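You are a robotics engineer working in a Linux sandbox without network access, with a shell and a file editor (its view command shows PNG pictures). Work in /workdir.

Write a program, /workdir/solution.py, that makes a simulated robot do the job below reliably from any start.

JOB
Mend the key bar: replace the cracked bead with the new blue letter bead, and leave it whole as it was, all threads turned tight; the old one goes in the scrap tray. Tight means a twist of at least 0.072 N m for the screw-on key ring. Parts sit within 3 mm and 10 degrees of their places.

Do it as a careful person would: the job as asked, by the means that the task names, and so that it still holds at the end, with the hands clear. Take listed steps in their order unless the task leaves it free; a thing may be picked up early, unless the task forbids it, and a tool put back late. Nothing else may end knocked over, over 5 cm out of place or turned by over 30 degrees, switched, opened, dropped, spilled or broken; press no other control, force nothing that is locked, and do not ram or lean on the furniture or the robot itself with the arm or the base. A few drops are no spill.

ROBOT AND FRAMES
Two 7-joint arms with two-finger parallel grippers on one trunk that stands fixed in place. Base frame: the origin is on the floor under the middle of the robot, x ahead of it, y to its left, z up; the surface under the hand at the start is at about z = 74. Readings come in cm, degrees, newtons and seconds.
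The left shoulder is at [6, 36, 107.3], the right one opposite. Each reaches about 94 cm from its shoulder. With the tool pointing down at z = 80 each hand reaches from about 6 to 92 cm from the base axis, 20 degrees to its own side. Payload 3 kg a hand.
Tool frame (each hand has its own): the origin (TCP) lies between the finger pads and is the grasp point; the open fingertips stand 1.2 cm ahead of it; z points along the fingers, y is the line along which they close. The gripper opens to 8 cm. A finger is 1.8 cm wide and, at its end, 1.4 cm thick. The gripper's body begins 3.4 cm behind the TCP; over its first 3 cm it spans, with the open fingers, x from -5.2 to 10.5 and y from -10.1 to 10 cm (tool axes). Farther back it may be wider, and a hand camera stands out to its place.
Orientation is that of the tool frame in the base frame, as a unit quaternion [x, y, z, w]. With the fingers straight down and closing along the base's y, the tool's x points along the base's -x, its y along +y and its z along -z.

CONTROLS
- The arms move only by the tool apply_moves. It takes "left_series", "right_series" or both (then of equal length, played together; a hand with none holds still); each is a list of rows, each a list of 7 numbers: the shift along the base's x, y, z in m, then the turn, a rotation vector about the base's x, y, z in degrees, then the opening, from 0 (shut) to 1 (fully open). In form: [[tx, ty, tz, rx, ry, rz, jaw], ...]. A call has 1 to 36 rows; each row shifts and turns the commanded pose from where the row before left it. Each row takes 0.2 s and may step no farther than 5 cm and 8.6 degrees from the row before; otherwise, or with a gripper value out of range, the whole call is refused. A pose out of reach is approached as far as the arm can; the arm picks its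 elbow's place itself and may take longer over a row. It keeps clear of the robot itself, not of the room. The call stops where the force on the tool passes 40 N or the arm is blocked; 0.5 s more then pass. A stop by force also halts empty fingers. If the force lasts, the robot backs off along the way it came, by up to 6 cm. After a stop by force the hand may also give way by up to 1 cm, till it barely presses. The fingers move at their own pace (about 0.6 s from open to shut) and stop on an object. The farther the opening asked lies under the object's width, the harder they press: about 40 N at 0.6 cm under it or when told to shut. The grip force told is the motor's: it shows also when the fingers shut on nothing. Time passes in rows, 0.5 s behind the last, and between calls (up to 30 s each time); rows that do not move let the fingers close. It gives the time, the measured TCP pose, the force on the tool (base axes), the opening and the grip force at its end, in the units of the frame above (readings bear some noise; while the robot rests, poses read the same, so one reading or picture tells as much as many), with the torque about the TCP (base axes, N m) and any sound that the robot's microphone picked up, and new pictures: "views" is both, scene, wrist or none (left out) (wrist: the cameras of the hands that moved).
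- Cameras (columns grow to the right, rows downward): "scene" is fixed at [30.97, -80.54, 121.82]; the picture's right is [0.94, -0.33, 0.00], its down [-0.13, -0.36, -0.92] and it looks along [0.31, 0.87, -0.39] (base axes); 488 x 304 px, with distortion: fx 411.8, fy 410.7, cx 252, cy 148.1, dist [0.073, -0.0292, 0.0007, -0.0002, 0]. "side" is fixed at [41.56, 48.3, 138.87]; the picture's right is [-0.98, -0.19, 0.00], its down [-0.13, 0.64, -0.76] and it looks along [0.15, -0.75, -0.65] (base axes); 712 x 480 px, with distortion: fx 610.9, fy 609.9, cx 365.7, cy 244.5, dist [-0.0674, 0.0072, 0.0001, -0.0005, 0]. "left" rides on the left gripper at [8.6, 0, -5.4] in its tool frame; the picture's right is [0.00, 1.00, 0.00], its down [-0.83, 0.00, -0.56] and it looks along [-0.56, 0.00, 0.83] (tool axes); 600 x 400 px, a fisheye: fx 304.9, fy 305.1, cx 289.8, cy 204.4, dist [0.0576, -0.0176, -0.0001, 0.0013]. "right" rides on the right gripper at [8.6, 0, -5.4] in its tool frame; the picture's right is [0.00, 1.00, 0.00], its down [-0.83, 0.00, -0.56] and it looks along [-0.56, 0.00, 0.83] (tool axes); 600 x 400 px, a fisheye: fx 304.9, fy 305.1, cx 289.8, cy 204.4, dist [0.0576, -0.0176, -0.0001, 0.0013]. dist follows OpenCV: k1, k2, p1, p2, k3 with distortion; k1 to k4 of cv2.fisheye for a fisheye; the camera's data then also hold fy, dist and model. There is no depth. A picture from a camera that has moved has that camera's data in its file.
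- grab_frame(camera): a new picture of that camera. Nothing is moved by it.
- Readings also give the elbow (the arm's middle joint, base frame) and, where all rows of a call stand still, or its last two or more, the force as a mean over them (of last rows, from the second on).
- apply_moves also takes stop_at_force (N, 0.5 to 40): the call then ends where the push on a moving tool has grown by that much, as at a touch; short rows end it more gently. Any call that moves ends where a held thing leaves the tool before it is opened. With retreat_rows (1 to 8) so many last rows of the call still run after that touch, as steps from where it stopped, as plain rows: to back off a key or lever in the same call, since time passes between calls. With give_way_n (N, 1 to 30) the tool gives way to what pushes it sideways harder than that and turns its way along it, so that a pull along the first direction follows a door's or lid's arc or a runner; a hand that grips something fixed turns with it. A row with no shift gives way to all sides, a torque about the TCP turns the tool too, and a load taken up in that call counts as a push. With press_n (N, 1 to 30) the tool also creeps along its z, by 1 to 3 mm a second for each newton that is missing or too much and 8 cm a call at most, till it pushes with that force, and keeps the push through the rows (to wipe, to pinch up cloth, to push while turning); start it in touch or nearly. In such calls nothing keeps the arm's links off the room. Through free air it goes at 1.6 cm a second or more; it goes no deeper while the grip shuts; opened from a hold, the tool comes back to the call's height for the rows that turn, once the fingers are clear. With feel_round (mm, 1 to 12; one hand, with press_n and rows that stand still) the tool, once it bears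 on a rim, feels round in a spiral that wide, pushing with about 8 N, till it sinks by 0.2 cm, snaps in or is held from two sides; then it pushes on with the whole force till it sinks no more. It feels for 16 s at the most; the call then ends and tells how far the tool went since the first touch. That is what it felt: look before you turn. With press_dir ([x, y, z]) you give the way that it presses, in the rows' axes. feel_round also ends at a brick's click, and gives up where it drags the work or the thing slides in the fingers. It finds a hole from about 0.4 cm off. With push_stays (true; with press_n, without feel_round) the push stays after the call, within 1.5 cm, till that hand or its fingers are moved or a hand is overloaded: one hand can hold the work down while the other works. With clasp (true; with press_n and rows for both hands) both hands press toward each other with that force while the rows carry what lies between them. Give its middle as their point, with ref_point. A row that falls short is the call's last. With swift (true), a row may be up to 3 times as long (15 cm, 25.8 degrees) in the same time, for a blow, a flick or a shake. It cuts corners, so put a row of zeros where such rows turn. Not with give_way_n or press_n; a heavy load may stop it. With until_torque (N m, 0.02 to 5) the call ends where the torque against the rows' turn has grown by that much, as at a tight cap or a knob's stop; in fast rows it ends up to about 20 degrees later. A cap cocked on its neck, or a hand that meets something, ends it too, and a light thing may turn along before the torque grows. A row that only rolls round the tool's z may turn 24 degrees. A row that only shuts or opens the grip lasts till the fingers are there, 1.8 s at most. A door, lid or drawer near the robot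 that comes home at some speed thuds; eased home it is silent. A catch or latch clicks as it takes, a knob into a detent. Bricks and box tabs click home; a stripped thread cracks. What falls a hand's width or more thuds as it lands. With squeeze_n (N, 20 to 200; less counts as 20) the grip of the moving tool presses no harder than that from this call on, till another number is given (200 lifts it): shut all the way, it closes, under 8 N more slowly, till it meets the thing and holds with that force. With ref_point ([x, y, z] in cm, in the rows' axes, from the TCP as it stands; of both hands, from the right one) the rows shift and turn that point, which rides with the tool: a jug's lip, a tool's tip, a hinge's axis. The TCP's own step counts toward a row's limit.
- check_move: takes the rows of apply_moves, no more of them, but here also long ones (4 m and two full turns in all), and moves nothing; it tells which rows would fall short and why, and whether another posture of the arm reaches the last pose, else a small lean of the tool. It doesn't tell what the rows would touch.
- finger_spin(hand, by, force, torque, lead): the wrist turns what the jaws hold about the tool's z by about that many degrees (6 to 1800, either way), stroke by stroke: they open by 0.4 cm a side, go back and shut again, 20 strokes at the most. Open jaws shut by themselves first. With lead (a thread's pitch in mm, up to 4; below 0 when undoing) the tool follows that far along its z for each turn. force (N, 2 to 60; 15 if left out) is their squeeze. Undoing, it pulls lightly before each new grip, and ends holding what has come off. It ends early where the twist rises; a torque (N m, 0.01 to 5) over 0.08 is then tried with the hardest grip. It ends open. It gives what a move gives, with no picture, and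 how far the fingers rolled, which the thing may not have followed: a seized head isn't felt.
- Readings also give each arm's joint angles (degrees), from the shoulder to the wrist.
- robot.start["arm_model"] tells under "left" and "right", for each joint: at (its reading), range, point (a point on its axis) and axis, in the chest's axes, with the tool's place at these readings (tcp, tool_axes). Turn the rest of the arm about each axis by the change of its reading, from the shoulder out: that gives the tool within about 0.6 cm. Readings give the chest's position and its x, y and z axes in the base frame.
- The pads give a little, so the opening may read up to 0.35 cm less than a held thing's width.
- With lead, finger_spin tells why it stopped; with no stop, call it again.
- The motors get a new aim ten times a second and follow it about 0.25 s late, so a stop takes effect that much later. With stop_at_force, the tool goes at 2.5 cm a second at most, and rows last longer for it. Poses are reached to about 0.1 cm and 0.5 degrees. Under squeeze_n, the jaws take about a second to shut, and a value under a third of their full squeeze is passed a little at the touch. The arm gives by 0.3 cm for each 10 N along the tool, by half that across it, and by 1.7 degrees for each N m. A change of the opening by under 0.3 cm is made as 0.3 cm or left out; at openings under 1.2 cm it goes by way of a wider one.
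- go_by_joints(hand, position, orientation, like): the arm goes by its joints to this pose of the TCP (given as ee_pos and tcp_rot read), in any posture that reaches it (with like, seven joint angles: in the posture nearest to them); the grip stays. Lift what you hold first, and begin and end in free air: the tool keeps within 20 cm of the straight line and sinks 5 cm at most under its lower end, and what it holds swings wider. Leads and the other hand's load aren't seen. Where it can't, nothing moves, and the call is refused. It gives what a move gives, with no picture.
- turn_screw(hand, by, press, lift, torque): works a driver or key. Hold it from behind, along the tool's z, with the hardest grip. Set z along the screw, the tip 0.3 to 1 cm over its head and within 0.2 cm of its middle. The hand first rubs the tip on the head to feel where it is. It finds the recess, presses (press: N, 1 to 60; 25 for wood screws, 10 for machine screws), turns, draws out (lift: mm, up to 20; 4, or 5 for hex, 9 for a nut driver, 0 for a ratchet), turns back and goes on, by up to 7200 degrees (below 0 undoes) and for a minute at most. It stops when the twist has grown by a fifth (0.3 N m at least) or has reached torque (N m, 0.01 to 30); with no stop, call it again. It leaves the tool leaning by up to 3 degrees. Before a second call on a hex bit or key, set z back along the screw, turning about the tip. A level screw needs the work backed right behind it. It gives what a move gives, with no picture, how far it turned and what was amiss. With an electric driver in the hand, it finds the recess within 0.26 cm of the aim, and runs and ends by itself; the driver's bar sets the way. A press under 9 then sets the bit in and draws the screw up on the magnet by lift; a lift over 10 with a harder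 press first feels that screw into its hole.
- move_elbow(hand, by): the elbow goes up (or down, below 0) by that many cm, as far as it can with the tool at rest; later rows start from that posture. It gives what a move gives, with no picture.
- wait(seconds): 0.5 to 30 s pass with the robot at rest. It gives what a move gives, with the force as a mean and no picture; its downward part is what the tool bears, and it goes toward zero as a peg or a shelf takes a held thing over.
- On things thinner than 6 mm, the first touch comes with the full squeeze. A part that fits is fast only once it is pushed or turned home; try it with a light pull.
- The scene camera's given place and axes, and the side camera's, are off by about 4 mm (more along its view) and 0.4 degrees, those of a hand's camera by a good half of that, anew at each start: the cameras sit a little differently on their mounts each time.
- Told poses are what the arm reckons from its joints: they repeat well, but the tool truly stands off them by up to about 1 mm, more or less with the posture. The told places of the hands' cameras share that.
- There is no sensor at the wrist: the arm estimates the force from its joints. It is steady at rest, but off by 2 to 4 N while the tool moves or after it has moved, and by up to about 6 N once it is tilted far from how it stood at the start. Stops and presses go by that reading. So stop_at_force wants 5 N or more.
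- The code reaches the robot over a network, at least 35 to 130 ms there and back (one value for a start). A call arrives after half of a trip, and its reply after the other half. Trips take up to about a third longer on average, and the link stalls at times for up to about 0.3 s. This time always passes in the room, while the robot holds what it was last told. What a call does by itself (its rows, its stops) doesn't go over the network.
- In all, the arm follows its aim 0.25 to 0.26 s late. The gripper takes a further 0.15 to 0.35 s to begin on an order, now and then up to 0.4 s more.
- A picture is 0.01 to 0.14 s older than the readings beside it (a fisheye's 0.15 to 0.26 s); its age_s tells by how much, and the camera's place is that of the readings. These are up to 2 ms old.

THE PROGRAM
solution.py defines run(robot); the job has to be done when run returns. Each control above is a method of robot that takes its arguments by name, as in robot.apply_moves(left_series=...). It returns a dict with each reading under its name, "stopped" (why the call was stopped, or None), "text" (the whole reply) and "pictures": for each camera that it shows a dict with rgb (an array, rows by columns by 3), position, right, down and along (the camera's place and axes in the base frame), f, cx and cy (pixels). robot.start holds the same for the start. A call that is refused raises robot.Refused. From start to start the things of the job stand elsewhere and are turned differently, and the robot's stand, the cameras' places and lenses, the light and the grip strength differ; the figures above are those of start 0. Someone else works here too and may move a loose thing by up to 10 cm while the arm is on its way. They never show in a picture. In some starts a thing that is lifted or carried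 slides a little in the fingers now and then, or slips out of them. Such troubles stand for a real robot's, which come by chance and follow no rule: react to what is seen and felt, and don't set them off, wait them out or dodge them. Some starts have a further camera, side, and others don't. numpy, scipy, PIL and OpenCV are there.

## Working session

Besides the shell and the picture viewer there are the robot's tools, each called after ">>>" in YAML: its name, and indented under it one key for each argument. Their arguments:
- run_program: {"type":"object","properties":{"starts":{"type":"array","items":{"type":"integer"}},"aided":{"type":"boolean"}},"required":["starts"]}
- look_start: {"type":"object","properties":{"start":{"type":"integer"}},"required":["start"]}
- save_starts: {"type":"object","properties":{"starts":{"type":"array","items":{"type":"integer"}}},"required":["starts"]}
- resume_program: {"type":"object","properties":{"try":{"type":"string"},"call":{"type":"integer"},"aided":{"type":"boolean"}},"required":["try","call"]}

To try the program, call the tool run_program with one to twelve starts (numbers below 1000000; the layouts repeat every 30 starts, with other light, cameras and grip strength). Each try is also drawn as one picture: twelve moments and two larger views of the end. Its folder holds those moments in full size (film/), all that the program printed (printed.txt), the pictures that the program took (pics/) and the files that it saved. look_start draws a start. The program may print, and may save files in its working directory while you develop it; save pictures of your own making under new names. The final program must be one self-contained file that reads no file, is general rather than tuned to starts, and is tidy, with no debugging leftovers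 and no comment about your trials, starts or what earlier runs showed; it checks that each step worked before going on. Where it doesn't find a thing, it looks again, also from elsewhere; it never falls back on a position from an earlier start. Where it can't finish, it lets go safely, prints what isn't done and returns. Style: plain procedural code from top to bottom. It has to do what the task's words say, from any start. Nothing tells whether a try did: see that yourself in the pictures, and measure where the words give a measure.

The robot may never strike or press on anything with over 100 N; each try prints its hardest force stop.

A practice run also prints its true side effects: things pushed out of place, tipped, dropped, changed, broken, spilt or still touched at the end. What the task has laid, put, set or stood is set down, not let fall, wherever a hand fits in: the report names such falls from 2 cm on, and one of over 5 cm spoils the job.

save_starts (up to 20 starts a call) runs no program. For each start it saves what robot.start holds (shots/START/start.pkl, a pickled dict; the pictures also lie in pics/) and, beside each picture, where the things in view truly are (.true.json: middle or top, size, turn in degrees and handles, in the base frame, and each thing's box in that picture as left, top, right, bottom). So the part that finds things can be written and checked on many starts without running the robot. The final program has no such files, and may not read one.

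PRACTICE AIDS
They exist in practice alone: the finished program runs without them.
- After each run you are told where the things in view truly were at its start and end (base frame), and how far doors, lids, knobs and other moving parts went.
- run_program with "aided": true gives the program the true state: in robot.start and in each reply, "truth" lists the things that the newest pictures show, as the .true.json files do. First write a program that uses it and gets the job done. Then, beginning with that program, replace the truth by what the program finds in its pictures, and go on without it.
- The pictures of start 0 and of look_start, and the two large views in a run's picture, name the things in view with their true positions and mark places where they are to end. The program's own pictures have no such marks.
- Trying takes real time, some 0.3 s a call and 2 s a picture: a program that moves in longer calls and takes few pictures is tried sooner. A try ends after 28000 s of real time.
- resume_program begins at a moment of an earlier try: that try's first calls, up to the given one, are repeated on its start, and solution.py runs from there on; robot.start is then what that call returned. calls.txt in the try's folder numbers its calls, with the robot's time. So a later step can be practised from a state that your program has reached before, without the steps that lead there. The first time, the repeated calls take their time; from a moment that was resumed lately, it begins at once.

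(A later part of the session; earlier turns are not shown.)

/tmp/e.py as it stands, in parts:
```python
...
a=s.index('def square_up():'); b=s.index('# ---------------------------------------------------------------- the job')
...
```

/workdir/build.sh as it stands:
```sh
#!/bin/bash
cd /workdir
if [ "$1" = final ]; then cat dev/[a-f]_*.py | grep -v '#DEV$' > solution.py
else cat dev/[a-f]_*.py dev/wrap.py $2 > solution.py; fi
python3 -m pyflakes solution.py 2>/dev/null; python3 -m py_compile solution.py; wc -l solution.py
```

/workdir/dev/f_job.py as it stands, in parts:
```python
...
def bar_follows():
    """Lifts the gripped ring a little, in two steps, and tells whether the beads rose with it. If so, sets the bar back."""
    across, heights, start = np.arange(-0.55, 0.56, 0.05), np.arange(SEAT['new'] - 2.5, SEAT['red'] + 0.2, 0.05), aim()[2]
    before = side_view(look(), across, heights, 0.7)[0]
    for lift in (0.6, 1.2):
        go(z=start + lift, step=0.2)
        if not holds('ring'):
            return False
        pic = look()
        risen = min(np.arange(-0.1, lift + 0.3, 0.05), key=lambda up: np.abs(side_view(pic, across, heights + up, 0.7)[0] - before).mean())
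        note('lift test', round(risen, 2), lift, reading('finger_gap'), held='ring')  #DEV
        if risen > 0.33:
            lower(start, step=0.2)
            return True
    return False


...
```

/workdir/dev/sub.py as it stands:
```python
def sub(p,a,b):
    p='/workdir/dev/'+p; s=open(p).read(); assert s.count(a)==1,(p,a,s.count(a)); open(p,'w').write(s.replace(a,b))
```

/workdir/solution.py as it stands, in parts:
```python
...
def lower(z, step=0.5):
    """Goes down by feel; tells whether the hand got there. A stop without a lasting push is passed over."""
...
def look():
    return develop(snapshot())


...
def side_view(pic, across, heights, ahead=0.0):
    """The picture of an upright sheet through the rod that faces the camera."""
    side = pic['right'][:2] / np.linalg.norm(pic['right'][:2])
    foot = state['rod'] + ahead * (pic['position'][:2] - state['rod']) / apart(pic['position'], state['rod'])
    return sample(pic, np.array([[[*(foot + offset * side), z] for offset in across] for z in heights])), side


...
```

>>> run_program:
  starts: [152,155,158,161,164,167,170,173,176,179,180,183]
  aided: true

```text
start 152: the program ran to its end; ended at 675 s after 477 calls; force stops 0; side effects: none; picture: runs/053_start152/film.png
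truly, at the start (base frame, cm): bead bar middle [68.5, -6.5, 81.0], turned -90.0 degrees; flower bead middle [68.5, -6.5, 77.6], turned -90.0 degrees; letter bead middle [68.5, -6.5, 78.8], turned -90.0 degrees; letter bead middle [68.5, -6.5, 80.2], turned -90.0 degrees; letter bead middle [68.5, -6.5, 81.6], turned -90.0 degrees; letter bead middle [54.2, -11.4, 74.7], turned -141.0 degrees; letter bead middle [68.5, -6.5, 84.4], turned -90.0 degrees; star bead middle [68.6, -6.5, 85.5], turned -90.0 degrees; screw-on key ring middle [68.5, -6.6, 88.0], turned -90.0 degrees; cracked bead middle [68.5, -6.5, 83.0], turned -90.0 degrees; scrap tray top [66.5, 13.5, 74.4], turned -90.0 degrees; scrap tray middle [66.5, 13.5, 75.1], turned -90.0 degrees; spare bead middle [65.5, -28.8, 75.6], turned -86.0 degrees; capsule cup middle [55.5, -44.0, 75.3], turned -90.0 degrees; spare bead middle [65.5, -19.6, 75.6], turned -89.0 degrees; felt bead board middle [65.5, -26.5, 74.5], turned -90.0 degrees
truly, at the end (base frame, cm): bead bar middle [68.5, -6.6, 81.0], turned -89.0 degrees; flower bead middle [68.5, -6.5, 77.6], turned -86.0 degrees; letter bead middle [68.5, -6.5, 78.8], turned -86.0 degrees; letter bead middle [68.5, -6.5, 80.2], turned -86.0 degrees; letter bead middle [68.5, -6.5, 81.6], turned -87.0 degrees; letter bead middle [68.5, -6.5, 83.0], turned -180.0 degrees; letter bead middle [68.5, -6.5, 84.4], turned -90.0 degrees; star bead middle [68.6, -6.5, 85.5], turned -89.0 degrees; screw-on key ring middle [68.5, -6.6, 88.0], turned -87.0 degrees; cracked bead middle [66.3, 13.5, 75.1], turned 180.0 degrees; scrap tray top [66.5, 13.5, 74.4], turned -90.0 degrees; capsule cup middle [55.5, -44.0, 75.3], turned -90.0 degrees; capsule cup middle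 [54.5, -52.5, 75.3], turned -90.0 degrees; spare bead middle [65.5, -28.8, 75.6], turned -86.0 degrees; capsule cup middle [65.0, -44.0, 75.3], turned -90.0 degrees; felt bead board middle [65.5, -26.5, 74.5], turned -90.0 degrees
The key bar is mended.

start 155: the program ran to its end; ended at 903 s after 682 calls; force stops 0; side effects: none; picture: runs/053_start155/film.png
truly, at the start (base frame, cm): flower bead middle [68.5, -16.5, 77.6], turned -90.0 degrees; letter bead middle [68.5, -16.5, 78.8], turned -90.0 degrees; letter bead middle [68.5, -16.5, 80.2], turned -90.0 degrees; letter bead middle [68.5, -16.5, 81.6], turned -90.0 degrees; letter bead middle [49.9, -31.6, 75.6], turned 93.0 degrees; letter bead middle [68.5, -16.5, 84.4], turned -90.0 degrees; star bead middle [68.6, -16.5, 85.5], turned -90.0 degrees; screw-on key ring middle [68.5, -16.6, 88.0], turned -90.0 degrees; cracked bead middle [68.5, -16.5, 83.0], turned -90.0 degrees; scrap tray top [66.5, 3.5, 74.4], turned -90.0 degrees; spare bead middle [62.3, -36.6, 75.6], turned -48.0 degrees; spare bead middle [56.6, -29.4, 75.6], turned -51.0 degrees; felt bead board middle [60.9, -34.8, 74.5], turned -52.0 degrees; capsule cup middle [55.5, -54.0, 75.3], turned -90.0 degrees; capsule cup middle [65.0, -54.0, 75.3], turned -90.0 degrees; capsule cup middle [54.5, -62.5, 75.3], turned -90.0 degrees
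truly, at the end (base frame, cm): flower bead middle [68.5, -16.6, 77.6], turned -91.0 degrees; letter bead middle [68.5, -16.6, 78.8], turned -92.0 degrees; letter bead middle [68.5, -16.6, 80.2], turned -92.0 degrees; letter bead middle [68.5, -16.6, 81.6], turned -92.0 degrees; letter bead middle [68.6, -16.6, 83.0], turned 90.0 degrees; letter bead middle [68.6, -16.6, 84.4], turned -180.0 degrees; star bead middle [68.6, -16.6, 85.5], turned -89.0 degrees; screw-on key ring middle [68.5, -16.6, 88.0], turned -92.0 degrees; cracked bead middle [66.4, 3.4, 75.1], turned 180.0 degrees; scrap tray top [66.5, 3.5, 74.4], turned -90.0 degrees; spare bead middle [56.6, -29.4, 75.6], turned -51.0 degrees; spare bead middle [62.3, -36.6, 75.6], turned -48.0 degrees; felt bead board middle [60.9, -34.8, 74.5], turned -52.0 degrees; capsule cup middle [55.5, -54.0, 75.3], turned -90.0 degrees
The key bar is mended.

start 158: the program ran to its end; ended at 724 s after 518 calls; force stops 0; side effects: none; picture: runs/053_start158/film.png
truly, at the start (base frame, cm): bead bar middle [58.5, -11.5, 81.0], turned -90.0 degrees; flower bead middle [58.5, -11.5, 77.6], turned -90.0 degrees; letter bead middle [58.5, -11.5, 78.8], turned -90.0 degrees; letter bead middle [58.5, -11.5, 80.2], turned -90.0 degrees; letter bead middle [58.5, -11.5, 81.6], turned -90.0 degrees; letter bead middle [52.3, -18.2, 75.6], turned 78.0 degrees; letter bead middle [58.5, -11.5, 84.4], turned -90.0 degrees; star bead middle [58.6, -11.5, 85.5], turned -90.0 degrees; screw-on key ring middle [58.5, -11.6, 88.0], turned -90.0 degrees; cracked bead middle [58.5, -11.5, 83.0], turned -90.0 degrees; scrap tray top [56.5, 8.5, 74.4], turned -90.0 degrees; scrap tray middle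 [56.5, 8.5, 75.1], turned -90.0 degrees; spare bead middle [56.5, -29.7, 75.6], turned -100.0 degrees; felt bead board middle [57.0, -27.4, 74.5], turned -104.0 degrees; capsule cup middle [45.5, -49.0, 75.3], turned -90.0 degrees; spare bead middle [58.7, -20.7, 75.6], turned -103.0 degrees
truly, at the end (base frame, cm): bead bar middle [58.5, -11.5, 81.0], turned -91.0 degrees; flower bead middle [58.5, -11.5, 77.6], turned -91.0 degrees; letter bead middle [58.5, -11.5, 78.8], turned -91.0 degrees; letter bead middle [58.5, -11.5, 80.2], turned -91.0 degrees; letter bead middle [58.5, -11.5, 81.6], turned -91.0 degrees; letter bead middle [58.5, -11.6, 83.0], turned 88.0 degrees; letter bead middle [58.5, -11.6, 84.4], turned -92.0 degrees; star bead middle [58.6, -11.5, 85.5], turned -89.0 degrees; screw-on key ring middle [58.5, -11.6, 88.0], turned -94.0 degrees; cracked bead middle [56.4, 8.5, 75.1], turned 179.0 degrees; scrap tray top [56.5, 8.5, 74.4], turned -90.0 degrees; capsule cup middle [45.5, -49.0, 75.3], turned -90.0 degrees; spare bead middle [56.5, -29.7, 75.6], turned -100.0 degrees; capsule cup middle [55.0, -49.0, 75.3], turned -90.0 degrees; felt bead board middle [57.0, -27.4, 74.5], turned -104.0 degrees; capsule cup middle [44.5, -57.5, 75.3], turned -90.0 degrees
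The key bar is mended.

start 161: the program ran to its end; ended at 712 s after 513 calls; force stops 0; side effects: none; picture: runs/053_start161/film.png
truly, at the start (base frame, cm): flower bead middle [73.5, -6.5, 77.6], turned -90.0 degrees; letter bead middle [73.5, -6.5, 78.8], turned -90.0 degrees; letter bead middle [73.5, -6.5, 80.2], turned -90.0 degrees; letter bead middle [73.5, -6.5, 81.6], turned -90.0 degrees; letter bead middle [87.1, -0.8, 74.7], turned -139.0 degrees; letter bead middle [73.5, -6.5, 84.4], turned -90.0 degrees; star bead middle [73.6, -6.5, 85.5], turned -90.0 degrees; screw-on key ring middle [73.5, -6.6, 88.0], turned -90.0 degrees; cracked bead middle [73.5, -6.5, 83.0], turned -90.0 degrees; scrap tray top [71.5, 13.5, 74.4], turned -90.0 degrees; scrap tray middle [71.5, 13.5, 75.1], turned -90.0 degrees; capsule cup middle [60.5, -44.0, 75.3], turned -90.0 degrees; spare bead middle [70.5, -28.8, 75.6], turned -86.0 degrees; spare bead middle [70.5, -19.6, 75.6], turned -89.0 degrees
truly, at the end (base frame, cm): bead bar middle [73.5, -6.5, 81.0], turned -91.0 degrees; flower bead middle [73.5, -6.5, 77.6], turned -91.0 degrees; letter bead middle [73.5, -6.5, 78.8], turned -91.0 degrees; letter bead middle [73.5, -6.5, 80.2], turned -91.0 degrees; letter bead middle [73.5, -6.5, 81.6], turned -91.0 degrees; letter bead middle [73.5, -6.5, 83.0], turned 90.0 degrees; letter bead middle [73.5, -6.5, 84.4], turned -90.0 degrees; star bead middle [73.6, -6.5, 85.5], turned -90.0 degrees; screw-on key ring middle [73.5, -6.6, 88.0], turned -92.0 degrees; cracked bead middle [71.5, 13.6, 75.1], turned 180.0 degrees; scrap tray top [71.5, 13.5, 74.4], turned -90.0 degrees; capsule cup middle [60.5, -44.0, 75.3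], turned -90.0 degrees; capsule cup middle [59.5, -52.5, 75.3], turned -90.0 degrees
The key bar is mended.

start 164: the program ran to its end; ended at 768 s after 566 calls; force stops 0; side effects: none; picture: runs/053_start164/film.png
truly, at the start (base frame, cm): flower bead middle [73.5, -1.5, 77.6], turned -90.0 degrees; letter bead middle [73.5, -1.5, 78.8], turned -90.0 degrees; letter bead middle [73.5, -1.5, 80.2], turned -90.0 degrees; letter bead middle [73.5, -1.5, 81.6], turned -90.0 degrees; letter bead middle [83.3, 3.5, 74.7], turned -137.0 degrees; letter bead middle [73.5, -1.5, 84.4], turned -90.0 degrees; star bead middle [73.6, -1.5, 85.5], turned -90.0 degrees; screw-on key ring middle [73.5, -1.6, 88.0], turned -90.0 degrees; cracked bead middle [73.5, -1.5, 83.0], turned -90.0 degrees; scrap tray top [71.5, 18.5, 74.4], turned -90.0 degrees; scrap tray middle [71.5, 18.5, 75.1], turned -90.0 degrees; capsule cup middle [60.5, -39.0, 75.3], turned -90.0 degrees; spare bead middle [70.5, -23.8, 75.6], turned -86.0 degrees; spare bead middle [70.5, -14.6, 75.6], turned -89.0 degrees; felt bead board middle [70.5, -21.5, 74.5], turned -90.0 degrees
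truly, at the end (base frame, cm): flower bead middle [73.5, -1.6, 77.6], turned -90.0 degrees; letter bead middle [73.5, -1.6, 78.8], turned -90.0 degrees; letter bead middle [73.5, -1.6, 80.2], turned -90.0 degrees; letter bead middle [73.5, -1.6, 81.6], turned -90.0 degrees; letter bead middle [73.4, -1.5, 83.0], turned -1.0 degrees; letter bead middle [73.4, -1.6, 84.4], turned -91.0 degrees; star bead middle [73.6, -1.6, 85.5], turned -90.0 degrees; screw-on key ring middle [73.5, -1.6, 88.0], turned -91.0 degrees; cracked bead middle [71.2, 18.4, 75.1], turned -150.0 degrees; scrap tray top [71.5, 18.5, 74.4], turned -90.0 degrees; capsule cup middle [60.5, -39.0, 75.3], turned -90.0 degrees; capsule cup middle [59.5, -47.5, 75.3], turned -90.0 degrees; capsule cup middle [70.0, -39.0, 75.3], turned -90.0 degrees
The key bar is mended.

start 167: the program ran to its end; ended at 722 s after 529 calls; force stops 0; side effects: none; picture: runs/053_start167/film.png
truly, at the start (base frame, cm): flower bead middle [58.5, -11.5, 77.6], turned -90.0 degrees; letter bead middle [58.5, -11.5, 78.8], turned -90.0 degrees; letter bead middle [58.5, -11.5, 80.2], turned -90.0 degrees; letter bead middle [58.5, -11.5, 81.6], turned -90.0 degrees; letter bead middle [58.1, -18.6, 74.7], turned 171.0 degrees; letter bead middle [58.5, -11.5, 84.4], turned -90.0 degrees; star bead middle [58.6, -11.5, 85.5], turned -90.0 degrees; screw-on key ring middle [58.5, -11.6, 88.0], turned -90.0 degrees; cracked bead middle [58.5, -11.5, 83.0], turned -90.0 degrees; scrap tray top [56.5, 8.5, 74.4], turned -90.0 degrees; scrap tray middle [56.5, 8.5, 75.1], turned -90.0 degrees; spare bead middle [55.5, -24.6, 75.6], turned -89.0 degrees; spare bead middle [55.5, -33.8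, 75.6], turned -86.0 degrees; felt bead board middle [55.5, -31.5, 74.5], turned -90.0 degrees; capsule cup middle [45.5, -49.0, 75.3], turned -90.0 degrees; capsule cup middle [55.0, -49.0, 75.3], turned -90.0 degrees
truly, at the end (base frame, cm): flower bead middle [58.5, -11.5, 77.6], turned -90.0 degrees; letter bead middle [58.5, -11.5, 78.8], turned -90.0 degrees; letter bead middle [58.5, -11.5, 80.2], turned -90.0 degrees; letter bead middle [58.5, -11.5, 81.6], turned -90.0 degrees; letter bead middle [58.5, -11.5, 83.0], turned 90.0 degrees; letter bead middle [58.5, -11.5, 84.4], turned -91.0 degrees; star bead middle [58.7, -11.5, 85.5], turned -89.0 degrees; screw-on key ring middle [58.5, -11.5, 88.0], turned -90.0 degrees; cracked bead middle [56.5, 8.5, 75.1], turned -180.0 degrees; scrap tray top [56.5, 8.5, 74.4], turned -90.0 degrees; spare bead middle [55.5, -33.8, 75.6], turned -86.0 degrees; capsule cup middle [45.5, -49.0, 75.3], turned -90.0 degrees; felt bead board middle [55.5, -31.5, 74.5], turned -90.0 degrees; spare bead middle [55.5, -24.6, 75.6], turned -89.0 degrees; capsule cup middle [55.0, -49.0, 75.3], turned -90.0 degrees; capsule cup middle [44.5, -57.5, 75.3], turned -90.0 degrees
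The key bar is mended.

start 170: the program ran to its end; ended at 757 s after 540 calls; force stops 0; side effects: none; picture: runs/053_start170/film.png
truly, at the start (base frame, cm): bead bar middle [73.5, -11.5, 81.0], turned -90.0 degrees; flower bead middle [73.5, -11.5, 77.6], turned -90.0 degrees; letter bead middle [73.5, -11.5, 78.8], turned -90.0 degrees; letter bead middle [73.5, -11.5, 80.2], turned -90.0 degrees; letter bead middle [73.5, -11.5, 81.6], turned -90.0 degrees; letter bead middle [66.5, -13.4, 74.7], turned -115.0 degrees; letter bead middle [73.5, -11.5, 84.4], turned -90.0 degrees; star bead middle [73.6, -11.5, 85.5], turned -90.0 degrees; screw-on key ring middle [73.5, -11.6, 88.0], turned -90.0 degrees; cracked bead middle [73.5, -11.5, 83.0], turned -90.0 degrees; scrap tray top [71.5, 8.5, 74.4], turned -90.0 degrees; spare bead middle [70.5, -33.8, 75.6], turned -86.0 degrees; capsule cup middle [60.5, -49.0, 75.3], turned -90.0 degrees; scrap tray middle [71.5, 8.5, 75.1], turned -90.0 degrees; felt bead board middle [70.5, -31.5, 74.5], turned -90.0 degrees; spare bead middle [70.5, -24.6, 75.6], turned -89.0 degrees
truly, at the end (base frame, cm): bead bar middle [73.5, -11.5, 81.0], turned -89.0 degrees; flower bead middle [73.5, -11.5, 77.6], turned -89.0 degrees; letter bead middle [73.5, -11.5, 78.8], turned -89.0 degrees; letter bead middle [73.5, -11.5, 80.2], turned -89.0 degrees; letter bead middle [73.5, -11.5, 81.6], turned -89.0 degrees; letter bead middle [73.5, -11.6, 83.0], turned 0.0 degrees; letter bead middle [73.5, -11.6, 84.4], turned -89.0 degrees; star bead middle [73.6, -11.5, 85.5], turned -91.0 degrees; screw-on key ring middle [73.5, -11.6, 88.0], turned -92.0 degrees; cracked bead middle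 [71.5, 8.4, 75.1], turned 179.0 degrees; scrap tray top [71.5, 8.5, 74.4], turned -90.0 degrees; capsule cup middle [60.5, -49.0, 75.3], turned -90.0 degrees; capsule cup middle [59.5, -57.5, 75.3], turned -90.0 degrees; spare bead middle [70.5, -33.8, 75.6], turned -86.0 degrees
The key bar is mended.

start 173: the program ran to its end; ended at 642 s after 466 calls; force stops 0; side effects: none; picture: runs/053_start173/film.png
truly, at the start (base frame, cm): bead bar middle [63.5, -21.5, 81.0], turned -90.0 degrees; flower bead middle [63.5, -21.5, 77.6], turned -90.0 degrees; letter bead middle [63.5, -21.5, 78.8], turned -90.0 degrees; letter bead middle [63.5, -21.5, 80.2], turned -90.0 degrees; letter bead middle [63.5, -21.5, 81.6], turned -90.0 degrees; letter bead middle [57.8, -14.7, 74.7], turned 159.0 degrees; letter bead middle [63.5, -21.5, 84.4], turned -90.0 degrees; star bead middle [63.6, -21.5, 85.5], turned -90.0 degrees; screw-on key ring middle [63.5, -21.6, 88.0], turned -90.0 degrees; cracked bead middle [63.5, -21.5, 83.0], turned -90.0 degrees; scrap tray top [72.1, -22.9, 74.4], turned -172.0 degrees; capsule cup middle [50.5, -59.0, 75.3], turned -90.0 degrees; spare bead middle [60.5, -43.8, 75.6], turned -86.0 degrees; felt bead board middle [60.5, -41.5, 74.5], turned -90.0 degrees; spare bead middle [60.5, -34.6, 75.6], turned -89.0 degrees; capsule cup middle [60.0, -59.0, 75.3], turned -90.0 degrees
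truly, at the end (base frame, cm): bead bar middle [63.5, -21.5, 81.0], turned -89.0 degrees; flower bead middle [63.5, -21.5, 77.6], turned -88.0 degrees; letter bead middle [63.5, -21.5, 78.8], turned -88.0 degrees; letter bead middle [63.5, -21.5, 80.2], turned -88.0 degrees; letter bead middle [63.5, -21.5, 81.6], turned -88.0 degrees; letter bead middle [63.5, -21.5, 83.0], turned -178.0 degrees; letter bead middle [63.5, -21.5, 84.4], turned -90.0 degrees; star bead middle [63.6, -21.5, 85.5], turned -91.0 degrees; screw-on key ring middle [63.5, -21.5, 88.0], turned -89.0 degrees; cracked bead middle [72.1, -23.1, 75.1], turned -155.0 degrees; scrap tray top [72.1, -22.9, 74.4], turned -172.0 degrees; spare bead middle [60.5, -34.6, 75.6], turned -89.0 degrees; spare bead middle [60.5, -43.8, 75.6], turned -86.0 degrees; felt bead board middle [60.5, -41.5, 74.5], turned -90.0 degrees; capsule cup middle [50.5, -59.0, 75.3], turned -90.0 degrees
The key bar is mended.

start 176: the program ran to its end; ended at 683 s after 507 calls; force stops 1, the hardest at 40 N; side effects: none; picture: runs/053_start176/film.png
truly, at the start (base frame, cm): flower bead middle [63.5, -16.5, 77.6], turned -90.0 degrees; letter bead middle [63.5, -16.5, 78.8], turned -90.0 degrees; letter bead middle [63.5, -16.5, 80.2], turned -90.0 degrees; letter bead middle [63.5, -16.5, 81.6], turned -90.0 degrees; letter bead middle [53.0, -33.8, 75.6], turned -11.0 degrees; letter bead middle [63.5, -16.5, 84.4], turned -90.0 degrees; star bead middle [63.6, -16.5, 85.5], turned -90.0 degrees; screw-on key ring middle [63.5, -16.6, 88.0], turned -90.0 degrees; cracked bead middle [63.5, -16.5, 83.0], turned -90.0 degrees; scrap tray top [61.5, 3.5, 74.4], turned -90.0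 degrees; scrap tray middle [61.5, 3.5, 75.1], turned -90.0 degrees; spare bead middle [56.1, -30.2, 75.6], turned -70.0 degrees; spare bead middle [59.1, -38.9, 75.6], turned -67.0 degrees; felt bead board middle [58.3, -36.7, 74.5], turned -71.0 degrees; capsule cup middle [50.5, -54.0, 75.3], turned -90.0 degrees
truly, at the end (base frame, cm): flower bead middle [63.5, -16.5, 77.6], turned -90.0 degrees; letter bead middle [63.5, -16.5, 78.8], turned -90.0 degrees; letter bead middle [63.5, -16.5, 80.2], turned -89.0 degrees; letter bead middle [63.5, -16.5, 81.6], turned -89.0 degrees; letter bead middle [63.5, -16.5, 83.0], turned -1.0 degrees; letter bead middle [63.5, -16.5, 84.4], turned -89.0 degrees; star bead middle [63.7, -16.5, 85.5], turned -95.0 degrees; screw-on key ring middle [63.5, -16.5, 88.0], turned -95.0 degrees; cracked bead middle [61.6, 3.5, 75.1], turned -180.0 degrees; scrap tray top [61.5, 3.5, 74.4], turned -90.0 degrees; spare bead middle [56.1, -30.2, 75.6], turned -70.0 degrees; spare bead middle [59.1, -38.9, 75.6], turned -67.0 degrees; felt bead board middle [58.3, -36.7, 74.5], turned -71.0 degrees; capsule cup middle [50.5, -54.0, 75.3], turned -90.0 degrees; capsule cup middle [60.0, -54.0, 75.3], turned -90.0 degrees; capsule cup middle [49.5, -62.5, 75.3], turned -90.0 degrees
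The key bar is mended.

start 179: the program ran to its end; ended at 678 s after 470 calls; force stops 0; side effects: none; picture: runs/053_start179/film.png
truly, at the start (base frame, cm): bead bar middle [73.5, -6.5, 81.0], turned -90.0 degrees; flower bead middle [73.5, -6.5, 77.6], turned -90.0 degrees; letter bead middle [73.5, -6.5, 78.8], turned -90.0 degrees; letter bead middle [73.5, -6.5, 80.2], turned -90.0 degrees; letter bead middle [73.5, -6.5, 81.6], turned -90.0 degrees; letter bead middle [60.8, -6.8, 74.7], turned 125.0 degrees; letter bead middle [73.5, -6.5, 84.4], turned -90.0 degrees; star bead middle [73.6, -6.5, 85.5], turned -90.0 degrees; screw-on key ring middle [73.5, -6.6, 88.0], turned -90.0 degrees; cracked bead middle [73.5, -6.5, 83.0], turned -90.0 degrees; scrap tray top [71.5, 13.5, 74.4], turned -90.0 degrees; scrap tray middle [71.5, 13.5, 75.1], turned -90.0 degrees; spare bead middle [70.5, -28.8, 75.6], turned -86.0 degrees; capsule cup middle [60.5, -44.0, 75.3], turned -90.0 degrees; felt bead board middle [70.5, -26.5, 74.5], turned -90.0 degrees; capsule cup middle [70.0, -44.0, 75.3], turned -90.0 degrees
truly, at the end (base frame, cm): bead bar middle [73.5, -6.5, 81.0], turned -90.0 degrees; flower bead middle [73.5, -6.5, 77.6], turned -90.0 degrees; letter bead middle [73.5, -6.5, 78.8], turned -90.0 degrees; letter bead middle [73.5, -6.5, 80.2], turned -90.0 degrees; letter bead middle [73.5, -6.5, 81.6], turned -91.0 degrees; letter bead middle [73.5, -6.5, 83.0], turned 90.0 degrees; letter bead middle [73.5, -6.5, 84.4], turned -90.0 degrees; star bead middle [73.6, -6.5, 85.5], turned -90.0 degrees; screw-on key ring middle [73.5, -6.6, 88.0], turned -90.0 degrees; cracked bead middle [71.3, 13.5,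 75.1], turned -180.0 degrees; scrap tray top [71.5, 13.5, 74.4], turned -90.0 degrees; capsule cup middle [60.5, -44.0, 75.3], turned -90.0 degrees; capsule cup middle [59.5, -52.5, 75.3], turned -90.0 degrees
The key bar is mended.

start 180: the program ran to its end; ended at 656 s after 469 calls; force stops 0; side effects: none; picture: runs/053_start180/film.png
truly, at the start (base frame, cm): bead bar middle [58.5, -16.5, 81.0], turned -90.0 degrees; flower bead middle [58.5, -16.5, 77.6], turned -90.0 degrees; letter bead middle [58.5, -16.5, 78.8], turned -90.0 degrees; letter bead middle [58.5, -16.5, 80.2], turned -90.0 degrees; letter bead middle [58.5, -16.5, 81.6], turned -90.0 degrees; letter bead middle [51.7, -9.2, 74.7], turned 65.0 degrees; letter bead middle [58.5, -16.5, 84.4], turned -90.0 degrees; star bead middle [58.6, -16.5, 85.5], turned -90.0 degrees; screw-on key ring middle [58.5, -16.6, 88.0], turned -90.0 degrees; cracked bead middle [58.5, -16.5, 83.0], turned -90.0 degrees; scrap tray top [56.5, 3.5, 74.4], turned -90.0 degrees; scrap tray middle [56.5, 3.5, 75.1], turned -90.0 degrees; spare bead middle [55.5, -38.8, 75.6], turned -86.0 degrees; spare bead middle [55.5, -29.6, 75.6], turned -89.0 degrees; felt bead board middle [55.5, -36.5, 74.5], turned -90.0 degrees; capsule cup middle [45.5, -54.0, 75.3], turned -90.0 degrees
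truly, at the end (base frame, cm): bead bar middle [58.5, -16.5, 81.0], turned -90.0 degrees; flower bead middle [58.5, -16.5, 77.6], turned -89.0 degrees; letter bead middle [58.5, -16.5, 78.8], turned -89.0 degrees; letter bead middle [58.5, -16.5, 80.2], turned -89.0 degrees; letter bead middle [58.5, -16.5, 81.6], turned -89.0 degrees; letter bead middle [58.5, -16.6, 83.0], turned -179.0 degrees; letter bead middle [58.5, -16.5, 84.4], turned -90.0 degrees; star bead middle [58.7, -16.5, 85.5], turned -89.0 degrees; screw-on key ring middle [58.5, -16.6, 88.0], turned -89.0 degrees; cracked bead middle [56.3, 3.4, 75.1], turned 180.0 degrees; scrap tray top [56.5, 3.5, 74.4], turned -90.0 degrees; spare bead middle [55.5, -38.8, 75.6], turned -86.0 degrees; spare bead middle [55.5, -29.6, 75.6], turned -89.0 degrees; felt bead board middle [55.5, -36.5, 74.5], turned -90.0 degrees; capsule cup middle [45.5, -54.0, 75.3], turned -90.0 degrees; capsule cup middle [55.0, -54.0, 75.3], turned -90.0 degrees
The key bar is mended.

start 183: the program ran to its end; ended at 790 s after 578 calls; force stops 0; side effects: none; picture: runs/053_start183/film.png
truly, at the start (base frame, cm): bead bar middle [78.5, -6.5, 81.0], turned -90.0 degrees; flower bead middle [78.5, -6.5, 77.6], turned -90.0 degrees; letter bead middle [78.5, -6.5, 78.8], turned -90.0 degrees; letter bead middle [78.5, -6.5, 80.2], turned -90.0 degrees; letter bead middle [78.5, -6.5, 81.6], turned -90.0 degrees; letter bead middle [87.9, -7.6, 74.7], turned -20.0 degrees; letter bead middle [78.5, -6.5, 84.4], turned -90.0 degrees; star bead middle [78.6, -6.5, 85.5], turned -90.0 degrees; screw-on key ring middle [78.5, -6.6, 88.0], turned -90.0 degrees; cracked bead middle [78.5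, -6.5, 83.0], turned -90.0 degrees; scrap tray top [75.2, 2.6, 74.4], turned 38.0 degrees; capsule cup middle [65.5, -44.0, 75.3], turned -90.0 degrees; spare bead middle [75.5, -28.8, 75.6], turned -86.0 degrees; spare bead middle [75.5, -19.6, 75.6], turned -89.0 degrees; felt bead board middle [75.5, -26.5, 74.5], turned -90.0 degrees; capsule cup middle [64.5, -52.5, 75.3], turned -90.0 degrees
truly, at the end (base frame, cm): bead bar middle [78.5, -6.5, 81.0], turned -89.0 degrees; flower bead middle [78.5, -6.6, 77.6], turned -90.0 degrees; letter bead middle [78.5, -6.6, 78.8], turned -90.0 degrees; letter bead middle [78.5, -6.5, 80.2], turned -90.0 degrees; letter bead middle [78.5, -6.5, 81.6], turned -91.0 degrees; letter bead middle [78.5, -6.5, 83.0], turned 90.0 degrees; letter bead middle [78.5, -6.5, 84.4], turned -89.0 degrees; star bead middle [78.6, -6.5, 85.5], turned -88.0 degrees; screw-on key ring middle [78.5, -6.6, 88.0], turned -90.0 degrees; cracked bead middle [75.0, 2.8, 75.1], turned 159.0 degrees; scrap tray top [75.2, 2.6, 74.4], turned 38.0 degrees; capsule cup middle [65.5, -44.0, 75.3], turned -90.0 degrees; capsule cup middle [64.5, -52.5, 75.3], turned -90.0 degrees
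The key bar is mended.
```

```bash
cd /workdir; N=10 python3 dig.py 053
```

```text
053_start152  off2160 spin12@116 spin13@105 pr90/1.38 END b-89 f-86 l-86 l-86 l-87 l-180 l-90 s-89 s-87 675s | The key bar is mended.
053_start155  spin12@132 spin13@113 pr91/1.37 END f-91 l-92 l-92 l-92 l90 l-180 s-89 s-92 903s | The key bar is mended.
     [147s#119] STOP ['heard: thud'] [68.73, -16.57, 88.26] [1.4, -0.5, -0.1]
     [222s#190] STOP the held thing left the tool; the comma ['heard: thud'] [63.71, -10.69, 83.1] [1.2, 0.8, -0.9]
     [224s#192] LOST red [ 63.71 -10.68 83.12] HELD [ 4.79 -5.82 -2.22] yaw-86.0 tilt0
     [224s#193] setting red 7.67 [3.0, -0.4, -0.2] HELD [ 4.79 -5.82 -2.22] yaw-86.0 tilt0
     [334s#292] choice 0 3.5 [ 64.49 -12.08 75.75 179.51 40. ] 3.0 [-0.4 0. 1.03] -24 0.3
     [371s#320] choice 0 3.0 [ 60.69 -5.76 75.69 90.03 -20. ] 3.0 [0. 0. 1.05] 44 1.0
     [513s#449] gripped ring 0.29 39.4 0.39 HELD [ 1.71 -1.19 -2.61] yaw-39.0 tilt115
     [524s#455] setting ring 0.43 [0.4, -0.9, 1.0] HELD [ 2.08 -0.02 -2.55] yaw-7.0 tilt114
     [543s#470] nochoice 0 7 4
     [560s#481] gripped ring 2.46 38.7 0.05 HELD [ 0.92 -0.12 -2.16] yaw-97.0 tilt98
053_start158  off2160 spin12@110 spin13@101 pr90/1.36 END b-91 f-91 l-91 l-91 l-91 l88 l-92 s-89 s-94 724s | The key bar is mended.
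     [284s#224] LOST new [ 53. -17.24 82.68] HELD [-0.7 -0.86 -7.78] yaw77.0 tilt0
     [394s#327] LOST star [54.42 -5.69 84.65] HELD [ -3.32 8.49 -10.65] yaw-114.0 tilt0
053_start161  off2160 spin12@111 spin13@102 pr89/1.38 END b-91 f-91 l-91 l-91 l-91 l90 l-90 s-90 s-92 712s | The key bar is mended.
     [252s#203] nochoice 0 12 4158
     [274s#220] choice 0 5.1 [ 86.88 -0.59 75.73 -218.25 47. ] 3.0 [-0.5 0. 0.97] 0.0
053_start164  off2160 spin12@108 spin13@99 pr89/1.38 END f-90 l-90 l-90 l-90 l-1 l-91 s-90 s-91 768s | The key bar is mended.
     [273s#219] choice 0 3.3 [ 82.89 2.9 75.73 52.93 -28. ] 3.0 [0. 0. 1.17] 0.4
     [291s#230] STOP the held thing left the tool; the comm ['heard: thud'] [75.68, 6.75, 86.72] [-0.9, -1.4, -0.8]
     [292s#232] LOST new [75.69 6.75 86.72] HELD [-2.19 -8.25 -5.82] yaw-87.0 tilt0
     [292s#233] setting new 10.99 [-1.2, -0.3, -1.7] HELD [-2.19 -8.25 -5.82] yaw-87.0 tilt0
     [299s#242] choice 0 4.4 [ 79.32 11.79 75.75 185.11 41. ] 3.0 [0. 0. 1.39] 0.3
053_start167  off2160 spin12@121 spin13@106 pr87/1.37 END f-90 l-90 l-90 l-90 l90 l-91 s-89 s-90 722s | The key bar is mended.
053_start170  off2160 spin12@116 spin13@96 pr89/1.39 END b-89 f-89 l-89 l-89 l-89 l0 l-89 s-91 s-92 757s | The key bar is mended.
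     [240s#181] STOP the held thing left the tool; the comma ['heard: thud'] [71.41, 8.45, 80.6] [0.7, 0.2, -1.6]
     [242s#183] LOST cracked [71.39 8.44 80.59] HELD [ 0.11 -0.04 -6.19] yaw179.0 tilt0
     [242s#184] setting cracked 4.74 [0.9, -0.2, -1.4] HELD [ 0.11 -0.04 -6.19] yaw179.0 tilt0
053_start173  off2160 spin12@123 spin13@105 pr88/1.37 END b-89 f-88 l-88 l-88 l-88 l-178 l-90 s-91 s-89 642s | The key bar is mended.
053_start176  off2160 spin12@125 spin13@112 pr90/1.39 ps82/2.24 pr100/1.39 END f-90 l-90 l-89 l-89 l-1 l-89 s-95 s-95 682s | The key bar is mended.
     [318s#268] STOP the force on the tool passed its limit [51.62, -11.12, 75.43] [1.1, -2.3, 0.5]
053_start179  off2160 spin12@123 spin13@106 pr88/1.37 END b-90 f-90 l-90 l-90 l-91 l90 l-90 s-90 s-90 677s | The key bar is mended.
053_start180  off2160 spin12@111 spin13@102 pr90/1.36 END b-90 f-89 l-89 l-89 l-89 l-179 l-90 s-89 s-89 656s | The key bar is mended.
053_start183  off2160 spin12@118 spin13@101 pr90/1.38 ps101/2.27 pr80/1.38 END b-89 f-90 l-90 l-90 l-91 l90 l-89 s-88 s-90 790s | The key bar is mended.
     [260s#208] nochoice 0 12 4158
     [283s#224] nochoice 0 30 4158
     [283s#224] nochoice 0 60 19278
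     [301s#232] nochoice 0 30 4158
     [348s#271] gripped new 0.0 17.5 -0.06 HELD [-6.04 5.8 -1.39] yaw2.0 tilt0
     [348s#272] LOST new [65.54 -7. 75.39] HELD [-6.04 5.8 -1.39] yaw2.0 tilt0
```

```bash
cd /workdir && awk '$1>=105 && $1<=185' runs/053_start155/log.txt | grep -v " side " | cut -c1-200; echo; awk '$1>=305 && $1<=330' runs/053_start176/log.txt | cut -c1-220; sed -n '262,272p' runs/053_start176/calls.txt | cut -c1-250
```

```text
115 #90 lift test 0.5 0.6 1.39  HELD [ 0.17  0.09 -1.71] yaw-5.0 tilt2 STAR-87.0 RED-87.0 BAR z75.7 yaw-87.0 tilt2
125 #100 lift test 0.25 0.6 1.39  HELD [-0.21  0.13 -2.16] yaw170.0 tilt0 STAR-87.0 RED-87.0 BAR z75.2 yaw-91.0 tilt0
127 #103 lift test 0.95 1.2 1.33  HELD [-0.2   0.13 -2.14] yaw170.0 tilt0 STAR-87.0 RED-87.0 BAR z75.8 yaw-91.0 tilt0
130 #104 STOP stopped in row 6 (right hand): the force on the tool changed by as muc  [68.69, -16.67, 88.55] [1.6, -1.1, -0.2]
132 #105 STOP stopped in row 6 (right hand): the force on the tool changed by as muc  [68.72, -16.66, 88.55] [2.0, 0.8, -0.3]
141 #114 lift test 0.3 0.6 1.38  HELD [ 0.17  0.17 -1.57] yaw-11.0 tilt1 STAR-83.0 RED-83.0 BAR z75.2 yaw-88.0 tilt0
143 #117 lift test 0.35 1.2 1.38  HELD [ 0.19  0.15 -1.64] yaw-11.0 tilt1 STAR-83.0 RED-83.0 BAR z75.2 yaw-88.0 tilt0
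147 #119 STOP  ['heard: thud'] [68.73, -16.57, 88.26] [1.4, -0.5, -0.1]
176 #152 fit ring [ 85.36  -7.98  71.73 124.53] 4.1  ERR [ 1.26 -0.18 -1.47 69.53] tilt99
176 #152 fit toppled [ 84.08  -7.55  73.53 146.94] 0.9  ERR [-0.02  0.25  0.33 91.94] tilt99
184 #158 fit star [ 68.7  -16.62  84.91  98.06] 0.8  ERR [-0.   -0.12 -0.19  0.06] tilt0

305 #256 fit red [ 51.58 -11.07  73.82  90.09] 1.0  ERR [-0.02 -0.07 -0.18 -1.91] tilt0
305 #256 letters red [-0.06 -0.76 -0.8  -0.81 -0.76 -0.07]
305 #257 choice 0 0.0 [ 51.58 -11.07  75.45  90.09   0.  ] 3.0 [0.   0.   0.75] 0.0
311 #263 fit red [ 51.55 -11.09  73.9   93.26] 0.7  ERR [-0.05 -0.09 -0.1   1.26] tilt0
311 #263 letters red [ 0.34 -0.78 -0.64 -0.74 -0.59  0.31]
318 #268 STOP stopped in row 1 (right hand): the force on the tool passed its limit   [51.62, -11.12, 75.43] [1.1, -2.3, 0.5]
319 #270 gripped red 1.36 30.1 0.0  HELD [-0.01  0.09 -1.45] yaw-87.0 tilt0
322 #272 jaw 0.03
325 #277 aim red 0 0 [ 63.6  -16.61  89.16]  HELD [-0.1   0.11 -1.46] yaw-87.0 tilt0 BAR z75.2 yaw-87.0 tilt0
328 #279 entry -0.6 [0.0, -1.1, 0.7]  HELD [-0.03  0.17 -1.45] yaw-87.0 tilt0 BAR z75.2 yaw-87.0 tilt0
262 310.6 s apply_moves
263 311.0 s grab_frame
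264 311.9 s apply_moves
265 312.9 s apply_moves
266 314.6 s apply_moves
267 316.6 s apply_moves
268 317.6 s apply_moves
269 318.9 s apply_moves
270 319.0 s grab_frame
271 321.9 s apply_moves
272 322.3 s grab_frame
```

```bash
cd /workdir && cat > /tmp/lt.py <<'EOF'
import glob,re,collections,numpy as np
C=collections.defaultdict(list); pairs=[]
for f in sorted(glob.glob('runs/0[3-5]*_start*/log.txt')):
    prev=None
    for l in open(f):
        m=re.search(r'lift test (-?[\d.]+) ([\d.]+) ([\d.]+) .*BAR z([\d.]+)',l)
        if not m: continue
        r,lift,gap,z=map(float,m.groups()); true=round(z-75.2,1)
        C[(lift,true)].append(r)
        if lift==1.2 and prev: pairs.append((prev,(r,true),f[5:18]))
        prev=(r,true) if lift==0.6 else None
for k in sorted(C): print(k,len(C[k]),dict(sorted(collections.Counter(C[k]).items())))
print(collections.Counter(round(b[0]-a[0],2) for a,b,_ in pairs if b[1]<=0.05))
print([p for p in pairs if p[1][1]>0.05])
EOF
python3 /tmp/lt.py
```

```text
(0.6, 0.0) 70 {-0.1: 5, -0.05: 7, 0.0: 15, 0.05: 12, 0.1: 8, 0.15: 14, 0.2: 5, 0.25: 3, 0.3: 1}
(0.6, 0.4) 1 {0.45: 1}
(0.6, 0.5) 271 {0.4: 1, 0.45: 29, 0.5: 94, 0.55: 126, 0.6: 20, 0.65: 1}
(0.6, 0.6) 127 {0.45: 1, 0.5: 9, 0.55: 44, 0.6: 53, 0.65: 18, 0.7: 2}
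(0.6, 0.7) 1 {0.6: 1}
(1.2, 0.0) 68 {-0.1: 6, -0.05: 9, 0.0: 13, 0.05: 8, 0.1: 15, 0.15: 8, 0.2: 6, 0.25: 1, 0.3: 1, 0.35: 1}
(1.2, 0.5) 1 {0.6: 1}
(1.2, 0.6) 1 {0.95: 1}
Counter({0.0: 38, -0.05: 15, 0.05: 14, -0.1: 1})
[((0.15, 0.0), (0.6, 0.5), '044_start50/l'), ((0.25, 0.0), (0.95, 0.6), '053_start155/')]
```

```bash
cd /workdir && python3 - <<'EOF'
exec(open('/workdir/dev/sub.py').read())
sub('f_job.py','''    """Lifts the gripped ring a little, in two steps, and tells whether the beads rose with it. If so, sets the bar back."""
''','''    """Lifts the gripped ring a little, in two steps, and tells whether the beads rose with it. If so, sets the bar back.

    A bar that merely springs upright seems to rise a bit, so the second step is judged against the first."""
''')
sub('f_job.py','''    before = side_view(look(), across, heights, 0.7)[0]
''','''    before, enough = side_view(look(), across, heights, 0.7)[0], 0.42
''')
sub('f_job.py','''        if risen > 0.33:
            lower(start, step=0.2)
            return True
''','''        if risen > enough:
            lower(start, step=0.2)
            return True
        enough = risen + 0.22
''')
EOF
./build.sh final; cp solution.py /workdir/final_candidate_1.py; grep -n "note(\|DEV\|yaws_now" solution.py; awk 'length>125' solution.py | wc -l; awk 'length>125 {print FILENAME":"FNR": "length}' solution.py; python3 - <<'EOF'
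import ast,re
src=open('/workdir/solution.py').read(); t=ast.parse(src)
names=[n.name for n in t.body if isinstance(n,ast.FunctionDef)]+[x.id for n in t.body if isinstance(n,ast.Assign) for tt in n.targets for x in ast.walk(tt) if isinstance(x,ast.Name)]
print([n for n in names if len(re.findall(r'\b'+n+r'\b',src))<2])
keys=set(re.findall(r"state\['([\w ]+)'\]",src)); print({k:len(re.findall(r"state\['"+k+r"'\]",src)) for k in keys})
EOF
./build.sh dev
```

```text
1362 solution.py
15
solution.py:83: 127
solution.py:84: 126
solution.py:92: 134
solution.py:722: 131
solution.py:817: 128
solution.py:899: 135
solution.py:932: 155
solution.py:935: 137
solution.py:937: 131
solution.py:1002: 130
solution.py:1003: 132
solution.py:1038: 128
solution.py:1044: 129
solution.py:1111: 139
solution.py:1141: 127
[]
{'tray': 13, 'stack top': 4, 'stood': 3, 'letter': 2, 'others': 2, 'views': 7, 'undone': 5, 'turn': 3, 'stack': 4, 'card': 2, 'lens': 5, 'held': 13, 'rod': 36, 'hand': 28, 'aim': 4, 'robot': 5, 'home': 15, 'shoulder': 3, 'roll_range': 2, 'loose': 21, 'gap': 5, 'readings': 4}
1463 solution.py
```

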